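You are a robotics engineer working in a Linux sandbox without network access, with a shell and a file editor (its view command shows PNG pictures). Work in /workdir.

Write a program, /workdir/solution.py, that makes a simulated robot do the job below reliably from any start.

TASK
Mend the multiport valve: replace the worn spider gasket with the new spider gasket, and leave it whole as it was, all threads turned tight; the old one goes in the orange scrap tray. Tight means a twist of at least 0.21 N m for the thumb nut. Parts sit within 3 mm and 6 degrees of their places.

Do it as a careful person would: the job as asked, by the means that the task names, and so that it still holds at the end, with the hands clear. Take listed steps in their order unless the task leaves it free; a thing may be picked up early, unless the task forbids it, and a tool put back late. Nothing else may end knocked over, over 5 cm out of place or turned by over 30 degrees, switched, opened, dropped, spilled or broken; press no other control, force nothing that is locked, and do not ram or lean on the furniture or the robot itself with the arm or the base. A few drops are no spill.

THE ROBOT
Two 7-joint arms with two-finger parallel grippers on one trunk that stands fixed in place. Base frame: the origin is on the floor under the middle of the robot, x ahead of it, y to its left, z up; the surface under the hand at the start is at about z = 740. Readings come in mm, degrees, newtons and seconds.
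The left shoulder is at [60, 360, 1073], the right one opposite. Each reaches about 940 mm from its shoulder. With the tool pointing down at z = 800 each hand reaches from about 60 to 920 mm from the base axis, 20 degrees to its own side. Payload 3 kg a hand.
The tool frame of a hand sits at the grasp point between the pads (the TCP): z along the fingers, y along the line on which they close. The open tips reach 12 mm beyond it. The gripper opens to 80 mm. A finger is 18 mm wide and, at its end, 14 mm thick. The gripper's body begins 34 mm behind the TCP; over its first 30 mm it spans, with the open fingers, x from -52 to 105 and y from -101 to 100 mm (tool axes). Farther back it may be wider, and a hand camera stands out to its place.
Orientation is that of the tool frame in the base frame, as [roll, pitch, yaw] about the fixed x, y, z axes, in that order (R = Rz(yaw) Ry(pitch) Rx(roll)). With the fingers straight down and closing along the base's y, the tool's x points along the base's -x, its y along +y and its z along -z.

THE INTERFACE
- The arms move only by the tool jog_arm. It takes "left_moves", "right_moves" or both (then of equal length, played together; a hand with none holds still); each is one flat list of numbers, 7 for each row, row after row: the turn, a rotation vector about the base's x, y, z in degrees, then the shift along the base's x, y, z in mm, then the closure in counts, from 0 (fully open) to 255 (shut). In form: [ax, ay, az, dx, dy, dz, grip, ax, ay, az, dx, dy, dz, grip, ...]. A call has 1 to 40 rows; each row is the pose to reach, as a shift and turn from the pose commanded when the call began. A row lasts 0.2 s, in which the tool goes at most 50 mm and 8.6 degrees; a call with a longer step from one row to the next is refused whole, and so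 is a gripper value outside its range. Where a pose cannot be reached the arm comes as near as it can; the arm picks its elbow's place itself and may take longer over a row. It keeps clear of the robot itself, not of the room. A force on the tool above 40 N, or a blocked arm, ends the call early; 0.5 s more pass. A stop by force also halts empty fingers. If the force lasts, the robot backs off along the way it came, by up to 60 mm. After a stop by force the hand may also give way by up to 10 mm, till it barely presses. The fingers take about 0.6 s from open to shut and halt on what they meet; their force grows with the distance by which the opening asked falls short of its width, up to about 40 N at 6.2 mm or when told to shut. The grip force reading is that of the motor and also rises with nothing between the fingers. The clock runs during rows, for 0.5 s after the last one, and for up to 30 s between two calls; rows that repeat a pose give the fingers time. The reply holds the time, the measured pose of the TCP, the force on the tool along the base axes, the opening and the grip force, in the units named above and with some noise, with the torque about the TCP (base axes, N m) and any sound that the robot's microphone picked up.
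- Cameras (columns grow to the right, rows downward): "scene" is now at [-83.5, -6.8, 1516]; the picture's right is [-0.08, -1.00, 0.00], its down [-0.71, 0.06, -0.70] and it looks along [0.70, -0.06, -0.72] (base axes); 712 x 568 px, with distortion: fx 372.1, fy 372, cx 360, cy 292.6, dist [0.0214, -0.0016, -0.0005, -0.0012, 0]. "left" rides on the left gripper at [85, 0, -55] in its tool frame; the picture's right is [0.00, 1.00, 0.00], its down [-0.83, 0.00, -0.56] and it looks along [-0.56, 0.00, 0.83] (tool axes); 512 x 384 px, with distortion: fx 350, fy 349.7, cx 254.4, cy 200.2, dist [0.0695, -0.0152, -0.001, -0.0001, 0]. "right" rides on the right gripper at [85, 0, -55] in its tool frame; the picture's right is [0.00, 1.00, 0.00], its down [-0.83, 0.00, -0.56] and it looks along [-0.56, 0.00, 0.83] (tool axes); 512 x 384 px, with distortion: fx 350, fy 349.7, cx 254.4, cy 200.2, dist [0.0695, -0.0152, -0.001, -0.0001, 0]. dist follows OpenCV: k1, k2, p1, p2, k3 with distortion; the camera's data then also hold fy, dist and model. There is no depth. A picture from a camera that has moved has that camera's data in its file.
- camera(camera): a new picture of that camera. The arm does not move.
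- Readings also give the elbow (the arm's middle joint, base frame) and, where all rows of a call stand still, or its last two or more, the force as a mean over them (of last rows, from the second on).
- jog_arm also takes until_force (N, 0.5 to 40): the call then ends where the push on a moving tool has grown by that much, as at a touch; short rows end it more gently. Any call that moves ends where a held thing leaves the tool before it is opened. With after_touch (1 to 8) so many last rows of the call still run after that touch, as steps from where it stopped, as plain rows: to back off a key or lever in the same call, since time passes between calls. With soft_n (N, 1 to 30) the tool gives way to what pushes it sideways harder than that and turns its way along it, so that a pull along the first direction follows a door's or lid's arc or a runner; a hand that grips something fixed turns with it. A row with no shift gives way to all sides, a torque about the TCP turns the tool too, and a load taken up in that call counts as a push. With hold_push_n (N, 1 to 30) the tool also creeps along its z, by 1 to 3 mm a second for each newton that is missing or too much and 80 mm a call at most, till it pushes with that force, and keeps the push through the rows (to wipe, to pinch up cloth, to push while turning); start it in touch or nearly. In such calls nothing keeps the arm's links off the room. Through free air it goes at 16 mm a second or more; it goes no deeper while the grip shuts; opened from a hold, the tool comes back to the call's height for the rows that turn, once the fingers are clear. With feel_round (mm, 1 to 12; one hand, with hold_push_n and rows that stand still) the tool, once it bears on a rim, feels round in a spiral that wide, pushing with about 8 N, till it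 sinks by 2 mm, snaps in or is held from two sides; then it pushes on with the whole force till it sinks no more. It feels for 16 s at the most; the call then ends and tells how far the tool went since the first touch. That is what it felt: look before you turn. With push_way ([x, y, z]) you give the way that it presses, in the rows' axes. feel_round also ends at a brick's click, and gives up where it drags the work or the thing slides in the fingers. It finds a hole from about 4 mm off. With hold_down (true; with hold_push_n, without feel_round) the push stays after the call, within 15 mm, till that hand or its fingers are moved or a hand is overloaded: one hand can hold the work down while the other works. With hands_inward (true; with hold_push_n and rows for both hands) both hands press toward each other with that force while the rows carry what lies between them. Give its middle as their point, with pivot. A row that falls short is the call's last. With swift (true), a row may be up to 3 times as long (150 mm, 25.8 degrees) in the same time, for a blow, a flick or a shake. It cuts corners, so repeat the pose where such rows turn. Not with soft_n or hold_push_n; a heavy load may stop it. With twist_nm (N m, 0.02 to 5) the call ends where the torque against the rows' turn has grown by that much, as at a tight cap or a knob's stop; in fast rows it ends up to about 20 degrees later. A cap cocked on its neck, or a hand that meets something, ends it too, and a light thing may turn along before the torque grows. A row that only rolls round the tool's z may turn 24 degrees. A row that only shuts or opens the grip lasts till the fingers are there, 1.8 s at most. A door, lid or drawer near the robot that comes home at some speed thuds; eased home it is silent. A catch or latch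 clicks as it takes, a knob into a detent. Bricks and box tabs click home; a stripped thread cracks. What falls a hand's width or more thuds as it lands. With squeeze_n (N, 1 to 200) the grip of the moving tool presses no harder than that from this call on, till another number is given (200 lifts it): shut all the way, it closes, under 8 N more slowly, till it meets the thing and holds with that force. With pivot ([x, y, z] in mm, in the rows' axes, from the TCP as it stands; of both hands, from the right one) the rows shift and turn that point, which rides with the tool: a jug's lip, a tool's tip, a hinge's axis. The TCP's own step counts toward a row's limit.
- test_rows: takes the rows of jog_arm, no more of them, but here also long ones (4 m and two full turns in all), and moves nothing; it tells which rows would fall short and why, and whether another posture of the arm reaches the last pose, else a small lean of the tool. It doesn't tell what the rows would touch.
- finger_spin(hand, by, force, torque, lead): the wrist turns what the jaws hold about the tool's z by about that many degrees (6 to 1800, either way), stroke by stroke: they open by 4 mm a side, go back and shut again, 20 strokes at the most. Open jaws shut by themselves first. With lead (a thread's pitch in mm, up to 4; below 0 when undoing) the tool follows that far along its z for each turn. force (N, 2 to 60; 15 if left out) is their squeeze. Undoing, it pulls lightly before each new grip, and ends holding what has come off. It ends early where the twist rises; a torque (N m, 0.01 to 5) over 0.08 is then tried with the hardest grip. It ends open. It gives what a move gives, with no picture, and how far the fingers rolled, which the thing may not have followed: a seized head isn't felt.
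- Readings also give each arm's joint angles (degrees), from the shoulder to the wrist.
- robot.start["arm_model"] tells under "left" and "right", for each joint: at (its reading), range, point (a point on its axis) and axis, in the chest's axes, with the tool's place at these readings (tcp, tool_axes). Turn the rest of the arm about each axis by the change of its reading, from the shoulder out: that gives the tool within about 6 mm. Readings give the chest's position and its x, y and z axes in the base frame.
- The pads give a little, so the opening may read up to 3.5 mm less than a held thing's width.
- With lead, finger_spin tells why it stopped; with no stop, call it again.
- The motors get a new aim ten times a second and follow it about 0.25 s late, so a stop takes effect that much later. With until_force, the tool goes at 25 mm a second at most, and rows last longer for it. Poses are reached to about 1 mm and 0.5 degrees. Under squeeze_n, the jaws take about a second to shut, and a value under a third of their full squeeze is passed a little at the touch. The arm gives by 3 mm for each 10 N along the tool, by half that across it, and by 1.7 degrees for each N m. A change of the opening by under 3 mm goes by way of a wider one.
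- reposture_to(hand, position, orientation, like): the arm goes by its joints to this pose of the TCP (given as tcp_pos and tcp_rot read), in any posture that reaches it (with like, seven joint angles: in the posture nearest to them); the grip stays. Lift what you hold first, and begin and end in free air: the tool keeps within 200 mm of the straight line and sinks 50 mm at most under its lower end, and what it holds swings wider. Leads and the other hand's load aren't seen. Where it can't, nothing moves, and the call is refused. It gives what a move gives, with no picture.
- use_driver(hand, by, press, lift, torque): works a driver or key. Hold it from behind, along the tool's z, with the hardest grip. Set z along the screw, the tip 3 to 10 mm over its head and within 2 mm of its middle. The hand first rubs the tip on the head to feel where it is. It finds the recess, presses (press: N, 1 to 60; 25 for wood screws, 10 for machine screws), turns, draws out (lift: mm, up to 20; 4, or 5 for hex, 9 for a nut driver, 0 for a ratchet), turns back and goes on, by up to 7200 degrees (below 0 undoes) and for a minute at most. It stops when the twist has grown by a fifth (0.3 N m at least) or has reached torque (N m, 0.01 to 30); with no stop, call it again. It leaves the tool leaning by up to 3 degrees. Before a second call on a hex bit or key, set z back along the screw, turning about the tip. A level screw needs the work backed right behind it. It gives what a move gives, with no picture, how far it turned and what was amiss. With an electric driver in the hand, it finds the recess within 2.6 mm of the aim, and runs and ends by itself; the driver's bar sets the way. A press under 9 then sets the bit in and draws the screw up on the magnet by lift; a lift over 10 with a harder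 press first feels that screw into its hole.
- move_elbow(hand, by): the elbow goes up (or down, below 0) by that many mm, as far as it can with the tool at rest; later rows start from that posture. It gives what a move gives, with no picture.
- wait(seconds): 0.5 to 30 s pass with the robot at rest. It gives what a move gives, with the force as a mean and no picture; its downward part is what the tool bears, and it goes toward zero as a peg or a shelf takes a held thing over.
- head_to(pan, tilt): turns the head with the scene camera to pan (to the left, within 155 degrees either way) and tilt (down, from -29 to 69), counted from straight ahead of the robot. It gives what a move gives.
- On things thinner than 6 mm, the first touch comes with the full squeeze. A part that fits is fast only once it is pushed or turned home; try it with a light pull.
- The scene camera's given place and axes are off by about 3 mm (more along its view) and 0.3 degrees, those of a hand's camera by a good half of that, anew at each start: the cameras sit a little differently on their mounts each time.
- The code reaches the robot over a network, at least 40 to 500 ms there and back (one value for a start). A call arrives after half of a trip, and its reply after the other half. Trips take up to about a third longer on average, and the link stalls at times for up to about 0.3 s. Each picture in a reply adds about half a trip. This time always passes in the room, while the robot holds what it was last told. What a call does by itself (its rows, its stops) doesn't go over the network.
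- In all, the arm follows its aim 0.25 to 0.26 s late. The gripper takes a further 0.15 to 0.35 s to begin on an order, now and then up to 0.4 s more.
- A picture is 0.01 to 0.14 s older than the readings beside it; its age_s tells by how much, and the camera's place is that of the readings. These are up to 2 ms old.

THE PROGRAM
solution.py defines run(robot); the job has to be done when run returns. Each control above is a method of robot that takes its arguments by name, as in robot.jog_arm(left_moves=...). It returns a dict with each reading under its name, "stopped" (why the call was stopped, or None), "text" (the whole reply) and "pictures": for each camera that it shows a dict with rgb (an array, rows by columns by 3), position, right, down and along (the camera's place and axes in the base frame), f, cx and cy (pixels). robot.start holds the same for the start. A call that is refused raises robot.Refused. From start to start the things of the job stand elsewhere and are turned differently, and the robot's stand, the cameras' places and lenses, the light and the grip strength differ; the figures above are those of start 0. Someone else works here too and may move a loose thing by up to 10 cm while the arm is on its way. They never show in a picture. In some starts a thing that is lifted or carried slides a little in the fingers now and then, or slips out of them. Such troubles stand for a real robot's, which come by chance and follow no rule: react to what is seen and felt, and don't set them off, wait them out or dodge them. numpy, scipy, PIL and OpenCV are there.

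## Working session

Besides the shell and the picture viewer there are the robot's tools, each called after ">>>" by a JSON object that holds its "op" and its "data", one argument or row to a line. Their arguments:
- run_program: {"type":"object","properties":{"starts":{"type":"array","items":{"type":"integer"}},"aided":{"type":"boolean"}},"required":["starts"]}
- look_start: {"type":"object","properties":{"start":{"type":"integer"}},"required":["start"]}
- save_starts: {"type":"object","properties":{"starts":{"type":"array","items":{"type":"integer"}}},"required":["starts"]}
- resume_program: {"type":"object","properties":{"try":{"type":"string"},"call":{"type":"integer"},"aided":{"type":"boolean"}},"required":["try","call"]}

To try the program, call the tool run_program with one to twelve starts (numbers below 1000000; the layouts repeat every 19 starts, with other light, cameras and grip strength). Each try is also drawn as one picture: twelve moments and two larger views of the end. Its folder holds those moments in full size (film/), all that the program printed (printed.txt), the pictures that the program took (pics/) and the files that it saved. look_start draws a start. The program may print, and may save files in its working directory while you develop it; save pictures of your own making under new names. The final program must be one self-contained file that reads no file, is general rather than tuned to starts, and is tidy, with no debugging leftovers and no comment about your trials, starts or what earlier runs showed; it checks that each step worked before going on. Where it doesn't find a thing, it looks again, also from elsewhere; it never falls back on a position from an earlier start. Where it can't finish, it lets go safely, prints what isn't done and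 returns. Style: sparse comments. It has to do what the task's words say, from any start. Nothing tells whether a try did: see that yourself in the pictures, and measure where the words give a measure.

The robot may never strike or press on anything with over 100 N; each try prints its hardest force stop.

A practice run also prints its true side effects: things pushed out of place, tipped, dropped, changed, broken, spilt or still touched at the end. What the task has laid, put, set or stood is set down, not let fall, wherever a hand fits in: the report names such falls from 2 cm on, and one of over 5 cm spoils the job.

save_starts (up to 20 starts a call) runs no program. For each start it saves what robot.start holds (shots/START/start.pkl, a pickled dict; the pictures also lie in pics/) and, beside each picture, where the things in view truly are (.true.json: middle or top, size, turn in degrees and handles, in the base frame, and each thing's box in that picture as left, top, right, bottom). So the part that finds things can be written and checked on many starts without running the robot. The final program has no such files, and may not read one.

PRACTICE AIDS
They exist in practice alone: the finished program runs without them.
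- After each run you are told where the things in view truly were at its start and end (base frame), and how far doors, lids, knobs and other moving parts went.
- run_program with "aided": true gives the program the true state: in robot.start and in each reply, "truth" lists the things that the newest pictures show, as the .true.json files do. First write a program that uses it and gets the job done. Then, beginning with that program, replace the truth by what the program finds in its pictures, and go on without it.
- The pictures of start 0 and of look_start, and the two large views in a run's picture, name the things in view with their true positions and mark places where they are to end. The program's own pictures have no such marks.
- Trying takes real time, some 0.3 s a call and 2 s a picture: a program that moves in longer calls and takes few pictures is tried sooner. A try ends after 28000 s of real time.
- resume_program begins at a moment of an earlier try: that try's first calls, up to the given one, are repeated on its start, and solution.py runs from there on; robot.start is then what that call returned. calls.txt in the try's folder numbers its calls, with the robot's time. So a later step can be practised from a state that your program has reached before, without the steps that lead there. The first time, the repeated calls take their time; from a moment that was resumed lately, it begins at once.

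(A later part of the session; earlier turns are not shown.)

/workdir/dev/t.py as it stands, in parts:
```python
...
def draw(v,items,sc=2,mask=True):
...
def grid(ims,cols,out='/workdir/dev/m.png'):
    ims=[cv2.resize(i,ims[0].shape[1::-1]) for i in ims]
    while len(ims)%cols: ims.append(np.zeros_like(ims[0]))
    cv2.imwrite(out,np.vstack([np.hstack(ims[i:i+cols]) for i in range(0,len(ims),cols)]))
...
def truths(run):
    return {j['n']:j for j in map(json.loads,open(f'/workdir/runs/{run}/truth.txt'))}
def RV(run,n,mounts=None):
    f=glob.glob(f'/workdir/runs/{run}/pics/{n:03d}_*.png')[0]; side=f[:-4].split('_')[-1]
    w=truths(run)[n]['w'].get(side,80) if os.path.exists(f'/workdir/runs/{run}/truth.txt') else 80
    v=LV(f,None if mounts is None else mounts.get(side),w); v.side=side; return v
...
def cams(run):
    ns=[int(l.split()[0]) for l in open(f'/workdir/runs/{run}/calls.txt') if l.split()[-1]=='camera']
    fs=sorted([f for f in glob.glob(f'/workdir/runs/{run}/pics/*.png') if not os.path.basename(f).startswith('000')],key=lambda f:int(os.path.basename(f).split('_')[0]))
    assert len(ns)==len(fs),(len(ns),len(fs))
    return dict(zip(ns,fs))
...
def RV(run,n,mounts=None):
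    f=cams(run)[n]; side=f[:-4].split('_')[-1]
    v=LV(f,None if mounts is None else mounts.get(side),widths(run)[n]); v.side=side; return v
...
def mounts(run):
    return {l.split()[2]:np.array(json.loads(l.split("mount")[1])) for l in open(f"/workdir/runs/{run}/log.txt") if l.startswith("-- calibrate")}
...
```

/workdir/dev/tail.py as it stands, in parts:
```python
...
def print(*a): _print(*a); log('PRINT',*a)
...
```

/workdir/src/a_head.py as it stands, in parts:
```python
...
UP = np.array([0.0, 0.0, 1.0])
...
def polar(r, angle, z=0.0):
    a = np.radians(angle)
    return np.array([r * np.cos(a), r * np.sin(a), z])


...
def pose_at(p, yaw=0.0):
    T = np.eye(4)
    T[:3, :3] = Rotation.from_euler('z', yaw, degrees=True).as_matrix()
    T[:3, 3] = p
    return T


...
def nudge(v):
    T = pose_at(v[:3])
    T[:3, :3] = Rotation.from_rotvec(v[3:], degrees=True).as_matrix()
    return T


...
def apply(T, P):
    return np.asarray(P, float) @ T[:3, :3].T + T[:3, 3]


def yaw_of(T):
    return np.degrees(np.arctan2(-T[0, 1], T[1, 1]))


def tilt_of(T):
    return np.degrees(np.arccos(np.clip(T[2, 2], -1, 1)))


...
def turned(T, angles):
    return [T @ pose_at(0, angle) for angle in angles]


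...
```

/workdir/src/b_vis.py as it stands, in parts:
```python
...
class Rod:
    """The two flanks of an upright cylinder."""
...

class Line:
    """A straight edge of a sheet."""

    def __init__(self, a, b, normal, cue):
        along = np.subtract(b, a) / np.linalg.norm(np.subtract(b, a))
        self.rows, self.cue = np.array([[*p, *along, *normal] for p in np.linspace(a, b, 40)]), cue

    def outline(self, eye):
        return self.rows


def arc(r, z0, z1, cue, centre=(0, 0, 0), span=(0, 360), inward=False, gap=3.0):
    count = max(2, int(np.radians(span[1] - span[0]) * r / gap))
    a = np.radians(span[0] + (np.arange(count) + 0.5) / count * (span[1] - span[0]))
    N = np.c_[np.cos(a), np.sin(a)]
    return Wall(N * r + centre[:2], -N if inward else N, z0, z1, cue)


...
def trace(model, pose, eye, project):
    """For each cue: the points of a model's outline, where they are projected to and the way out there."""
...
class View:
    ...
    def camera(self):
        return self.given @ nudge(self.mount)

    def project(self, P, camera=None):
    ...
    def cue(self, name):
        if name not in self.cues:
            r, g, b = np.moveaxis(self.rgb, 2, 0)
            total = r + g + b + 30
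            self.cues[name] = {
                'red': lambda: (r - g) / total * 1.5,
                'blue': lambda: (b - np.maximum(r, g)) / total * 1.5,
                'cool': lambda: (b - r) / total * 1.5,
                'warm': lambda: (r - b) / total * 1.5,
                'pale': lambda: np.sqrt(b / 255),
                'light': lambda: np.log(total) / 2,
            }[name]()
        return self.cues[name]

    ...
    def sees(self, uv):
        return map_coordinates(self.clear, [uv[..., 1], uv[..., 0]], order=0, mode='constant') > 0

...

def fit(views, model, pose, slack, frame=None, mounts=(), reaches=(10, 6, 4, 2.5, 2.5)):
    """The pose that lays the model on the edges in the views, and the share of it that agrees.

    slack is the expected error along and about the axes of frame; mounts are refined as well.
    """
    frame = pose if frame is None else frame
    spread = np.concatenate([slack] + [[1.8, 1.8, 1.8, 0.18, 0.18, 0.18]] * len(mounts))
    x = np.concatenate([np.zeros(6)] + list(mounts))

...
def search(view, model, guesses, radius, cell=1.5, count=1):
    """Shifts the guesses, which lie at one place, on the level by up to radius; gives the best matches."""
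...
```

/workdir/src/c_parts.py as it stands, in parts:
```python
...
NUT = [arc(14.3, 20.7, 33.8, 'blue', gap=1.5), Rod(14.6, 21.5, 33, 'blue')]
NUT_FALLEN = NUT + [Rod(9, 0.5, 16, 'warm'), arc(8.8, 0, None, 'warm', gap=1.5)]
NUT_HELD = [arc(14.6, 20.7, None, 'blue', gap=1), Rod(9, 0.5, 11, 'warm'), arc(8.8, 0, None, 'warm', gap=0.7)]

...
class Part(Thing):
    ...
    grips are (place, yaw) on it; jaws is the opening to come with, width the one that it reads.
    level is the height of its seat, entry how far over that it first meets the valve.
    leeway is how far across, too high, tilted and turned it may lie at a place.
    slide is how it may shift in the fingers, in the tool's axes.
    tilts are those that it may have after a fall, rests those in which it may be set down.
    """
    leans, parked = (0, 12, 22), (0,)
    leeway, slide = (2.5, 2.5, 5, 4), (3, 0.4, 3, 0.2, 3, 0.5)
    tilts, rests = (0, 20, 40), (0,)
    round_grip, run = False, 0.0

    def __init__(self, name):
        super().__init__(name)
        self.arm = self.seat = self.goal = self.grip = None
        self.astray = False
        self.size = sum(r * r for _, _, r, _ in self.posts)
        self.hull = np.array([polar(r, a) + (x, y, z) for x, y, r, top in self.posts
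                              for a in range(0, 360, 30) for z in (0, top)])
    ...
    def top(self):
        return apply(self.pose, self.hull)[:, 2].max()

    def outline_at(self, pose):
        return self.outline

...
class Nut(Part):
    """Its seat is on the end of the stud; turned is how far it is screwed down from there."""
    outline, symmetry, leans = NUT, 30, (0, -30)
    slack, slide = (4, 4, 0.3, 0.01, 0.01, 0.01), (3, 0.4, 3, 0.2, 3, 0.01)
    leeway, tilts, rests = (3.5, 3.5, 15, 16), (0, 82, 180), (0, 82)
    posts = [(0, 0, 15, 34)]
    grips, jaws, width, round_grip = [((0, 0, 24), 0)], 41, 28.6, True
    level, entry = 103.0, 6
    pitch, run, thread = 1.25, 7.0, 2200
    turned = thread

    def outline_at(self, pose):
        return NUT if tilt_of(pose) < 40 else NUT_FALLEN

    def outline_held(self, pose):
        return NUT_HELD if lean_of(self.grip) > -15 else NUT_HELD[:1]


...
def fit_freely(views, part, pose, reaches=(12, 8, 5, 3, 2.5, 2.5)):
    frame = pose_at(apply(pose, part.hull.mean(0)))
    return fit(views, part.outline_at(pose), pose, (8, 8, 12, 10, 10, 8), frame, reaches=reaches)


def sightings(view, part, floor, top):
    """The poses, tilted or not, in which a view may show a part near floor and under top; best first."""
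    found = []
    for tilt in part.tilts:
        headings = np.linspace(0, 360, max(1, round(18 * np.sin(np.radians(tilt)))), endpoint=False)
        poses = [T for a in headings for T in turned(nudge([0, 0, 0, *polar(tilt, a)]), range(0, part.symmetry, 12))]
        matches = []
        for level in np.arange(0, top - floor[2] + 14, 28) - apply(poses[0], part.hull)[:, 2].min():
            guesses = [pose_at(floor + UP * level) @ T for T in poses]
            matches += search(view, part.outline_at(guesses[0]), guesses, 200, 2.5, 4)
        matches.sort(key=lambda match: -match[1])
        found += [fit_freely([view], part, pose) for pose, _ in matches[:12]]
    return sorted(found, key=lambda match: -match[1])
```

```bash
cd /workdir && python3 - <<'E'
p='src/b_vis.py'; s=open(p).read()
s=s.replace('''                'cool': lambda''','''                'azure': lambda: cv2.morphologyEx(self.cue('blue').clip(0.09), cv2.MORPH_OPEN, np.ones((5, 5))),
                'cool': lambda''')
s=s.replace('''class Line:''','''class Under:
    """A shape that is partly hidden by a disc of radius r at height z."""

    def __init__(self, shape, r, z):
        self.shape, self.r, self.z, self.cue = shape, r, z, shape.cue

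    def outline(self, eye):
        rows = self.shape.outline(eye)
        P = rows[:, :3]
        through = P + (eye - P) * (self.z - P[:, 2:]) / np.maximum(eye[2] - P[:, 2:], 1e-3)
        return rows[np.linalg.norm(through[:, :2], axis=1) > self.r]


class Line:''')
s=s.replace('''def fit(views, model''','''def in_sight(view, model, pose):
    uv = np.vstack([uv for _, _, uv, _ in trace(model, pose, view.camera[:3, 3], view.project)])
    return view.sees(uv).mean()


def fit(views, model''')
open(p,'w').write(s)
p='src/c_parts.py'; s=open(p).read()
s=s.replace('''NUT_FALLEN = NUT + [Rod(9, 0.5, 16, 'warm'), arc(8.8, 0, None, 'warm', gap=1.5)]
''','''NUT_WHOLE = [arc(14.3, 20.7, 33.8, 'azure', gap=1.5), Rod(14.6, 21.5, 33, 'azure')]
NUT_WHOLE += [Under(shank, 16, 20.7) for shank in (Rod(9, 0.5, 17, 'warm'), arc(8.8, 0, None, 'warm', gap=1.5))]
''')
s=s.replace("return NUT if tilt_of(pose) < 40 else NUT_FALLEN","return NUT_WHOLE")
s=s.replace("(0, 82, 180), (0, 82)","(0, 82, 45, 180), (0, 82)").replace("tilts, rests = (0, 20, 40), (0,)","tilts, rests = (0, 25), (0,)")
a=s.index('def sightings')
s=s[:a]+'''def sightings(view, part, floor, top):
    """The poses, tilted or not, in which a view may show a part near floor and under top."""
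    for tilt in part.tilts:
        headings = np.linspace(0, 360, max(1, round(18 * np.sin(np.radians(tilt)))), endpoint=False)
        turns = yaw_of(part.pose) + np.arange(-part.symmetry / 2, part.symmetry / 2, part.turn_step)
        turns = turns[np.abs(turns - yaw_of(part.pose)) < (40 if tilt else 181)]
        poses = [T for a in headings for T in turned(nudge([0, 0, 0, *polar(tilt, a)]), turns)]
        matches = []
        for level in np.arange(0, top - floor[2] + 14, 28) - apply(poses[0], part.hull)[:, 2].min():
            guesses = [pose_at(floor + UP * level) @ T for T in poses]
            matches += search(view, part.outline_at(guesses[0]), guesses, 200, 2.5, 4)
        matches.sort(key=lambda match: -match[1])
        for guess, _ in matches[:12]:
            pose, share = fit_freely([view], part, guess)
            yield pose, share * min(1, 0.2 + in_sight(view, part.outline_at(pose), pose))
'''
s=s.replace("    round_grip, run = False, 0.0","    round_grip, run, turn_step = False, 0.0, 12").replace("    pitch, run, thread = 1.25, 7.0, 2200","    pitch, run, thread, turn_step = 1.25, 7.0, 2200, 30")
open(p,'w').write(s)
E
cat > dev/w8.py <<'E'
exec(open('/workdir/dev/t.py').read())
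import time
ims=[]
def part(K,V,z): p=K('x'); p.seat=p.pose=pose_at([*V,740+z]); return p
def floor(v):
    C=v.camera; return C[:3,3]+C[:3,2]*(740-C[2,3])/C[2,2]
for run,V in (('017_start0',(680,-110)),('017_start2',(730,-110))):
    M=mounts(run); T=truths(run)
    ns=[n for n in cams(run) if n>(116 if run[-1]=='0' else 55) and 'scene' not in cams(run)[n]]
    k=0
    for n in ns:
        v=RV(run,n,M); p=part(Nut,V,103)
        tr=[(o['centre'],o['tilt']) for o in T[n]['truth'] if 'nut' in o['name'] and 'centre' in o and o['tilt']>20]
        if not tr or not v.sees(v.project(np.array([tr[0][0]])))[0]: continue
        k+=1
        if k>6: break
        t=time.time(); f=sorted(sightings(v,p,floor(v),870),key=lambda m:-m[1])
        print(run,n,round(time.time()-t,1),tr)
        for P,q in f[:5]: print('    ',apply(P,(0,0,17)),round(tilt_of(P)),round(q,2))
        ims.append(draw(v,[(p.outline_at(P),P) for P,q in f[:3] if q>.45],sc=1.3))
grid(ims,4)
E
python3 dev/w8.py
```

```text
017_start0 126 8.5 [([595.0, -242.0, 754.0], 90)]
     [ 594.64 -241.74  756.94] 86 0.69
     [ 593.89 -241.48  758.04] 86 0.69
     [ 592.06 -240.86  760.63] 85 0.66
     [ 588.85 -240.24  765.37] 143 0.58
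     [ 586.95 -239.66  768.21] 144 0.56
017_start0 131 8.5 [([595.0, -242.0, 754.0], 90)]
     [ 739.15 -299.86  757.48] 0 1.0
     [ 742.41 -300.22  755.42] 1 1.0
     [ 741.51 -300.12  755.99] 1 1.0
     [ 596.8  -241.68  753.9 ] 88 1.0
     [ 596.33 -241.79  754.55] 88 1.0
017_start0 137 8.0 [([595.0, -242.0, 754.0], 90)]
     [ 739.16 -300.13  757.99] 1 1.0
     [ 742.71 -300.56  755.72] 1 1.0
     [ 741.76 -300.44  756.34] 1 1.0
     [ 596.99 -242.05  754.23] 88 1.0
     [ 596.5  -242.16  754.89] 88 1.0
017_start0 143 8.1 [([595.0, -242.0, 754.0], 90)]
     [ 739.   -300.08  757.83] 0 1.0
     [ 742.4  -300.46  755.66] 1 1.0
     [ 741.37 -300.33  756.32] 1 1.0
     [ 596.99 -241.87  753.92] 88 0.99
     [ 596.44 -241.99  754.69] 88 0.98
017_start0 149 8.8 [([595.0, -242.0, 754.0], 90)]
     [ 742.74 -300.47  755.53] 1 1.0
     [ 739.12 -300.06  757.82] 0 0.99
     [ 741.5  -300.32  756.31] 1 0.99
     [ 597.08 -241.95  753.89] 88 0.99
     [ 596.66 -242.06  754.48] 88 0.99
017_start0 163 8.5 [([595.0, -242.0, 754.0], 90)]
     [ 594.72 -241.77  757.06] 86 0.71
     [ 593.88 -241.48  758.19] 86 0.7
     [ 591.53 -240.65  761.47] 85 0.67
     [ 588.38 -240.19  765.93] 144 0.57
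     [ 586.7  -239.76  768.34] 145 0.54
017_start2 56 9.7 [([805.0, -98.0, 856.0], 44)]
     [808.97 -97.38 854.17] 45 0.69
     [805.72 -98.42 856.88] 45 0.69
     [803.96 -96.78 859.36] 49 0.67
     [816.44 -85.49 847.51] 41 0.63
     [677.85 -29.36 845.52] 3 0.61
017_start2 58 10.2 [([805.0, -98.0, 856.0], 44)]
     [804.01 -98.48 857.1 ] 44 0.7
     [884.08 -60.11 754.25] 96 0.53
     [806.15 -89.94 859.6 ] 65 0.48
     [881.87 -60.85 757.74] 63 0.45
     [805.28 -96.   855.78] 42 0.44
017_start2 69 8.7 [([805.0, -98.0, 856.0], 44)]
     [675.82 -35.88 854.8 ] 2 0.88
     [675.87 -35.65 854.41] 2 0.86
     [675.86 -36.05 855.05] 3 0.86
     [675.75 -36.24 855.4 ] 3 0.82
     [821.38 -90.26 843.48] 37 0.82
017_start2 73 8.6 [([805.0, -98.0, 856.0], 44)]
     [833.69 -46.11 810.79] 162 0.3
     [826.01 -74.32 813.23] 74 0.27
     [1066.1   -26.68  755.21] 86 0.26
     [1054.85  -29.22  768.58] 57 0.25
     [1014.67  -47.89  781.07] 86 0.23
017_start2 75 8.4 [([805.0, -98.0, 856.0], 44)]
     [836.13 -66.93 796.32] 92 0.42
     [805.56 -93.25 852.04] 35 0.41
     [828.89 -75.02 813.75] 97 0.4
     [849.16 -48.06 757.21] 81 0.36
     [819.07 -70.64 828.69] 65 0.33
017_start2 81 8.4 [([805.0, -98.0, 856.0], 44)]
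     [816.17 -88.59 848.47] 42 0.89
     [675.79 -35.91 854.69] 2 0.89
     [679.03 -32.37 860.01] 39 0.77
     [680.16 -31.22 857.47] 37 0.75
     [817.87 -88.51 846.64] 39 0.75
```

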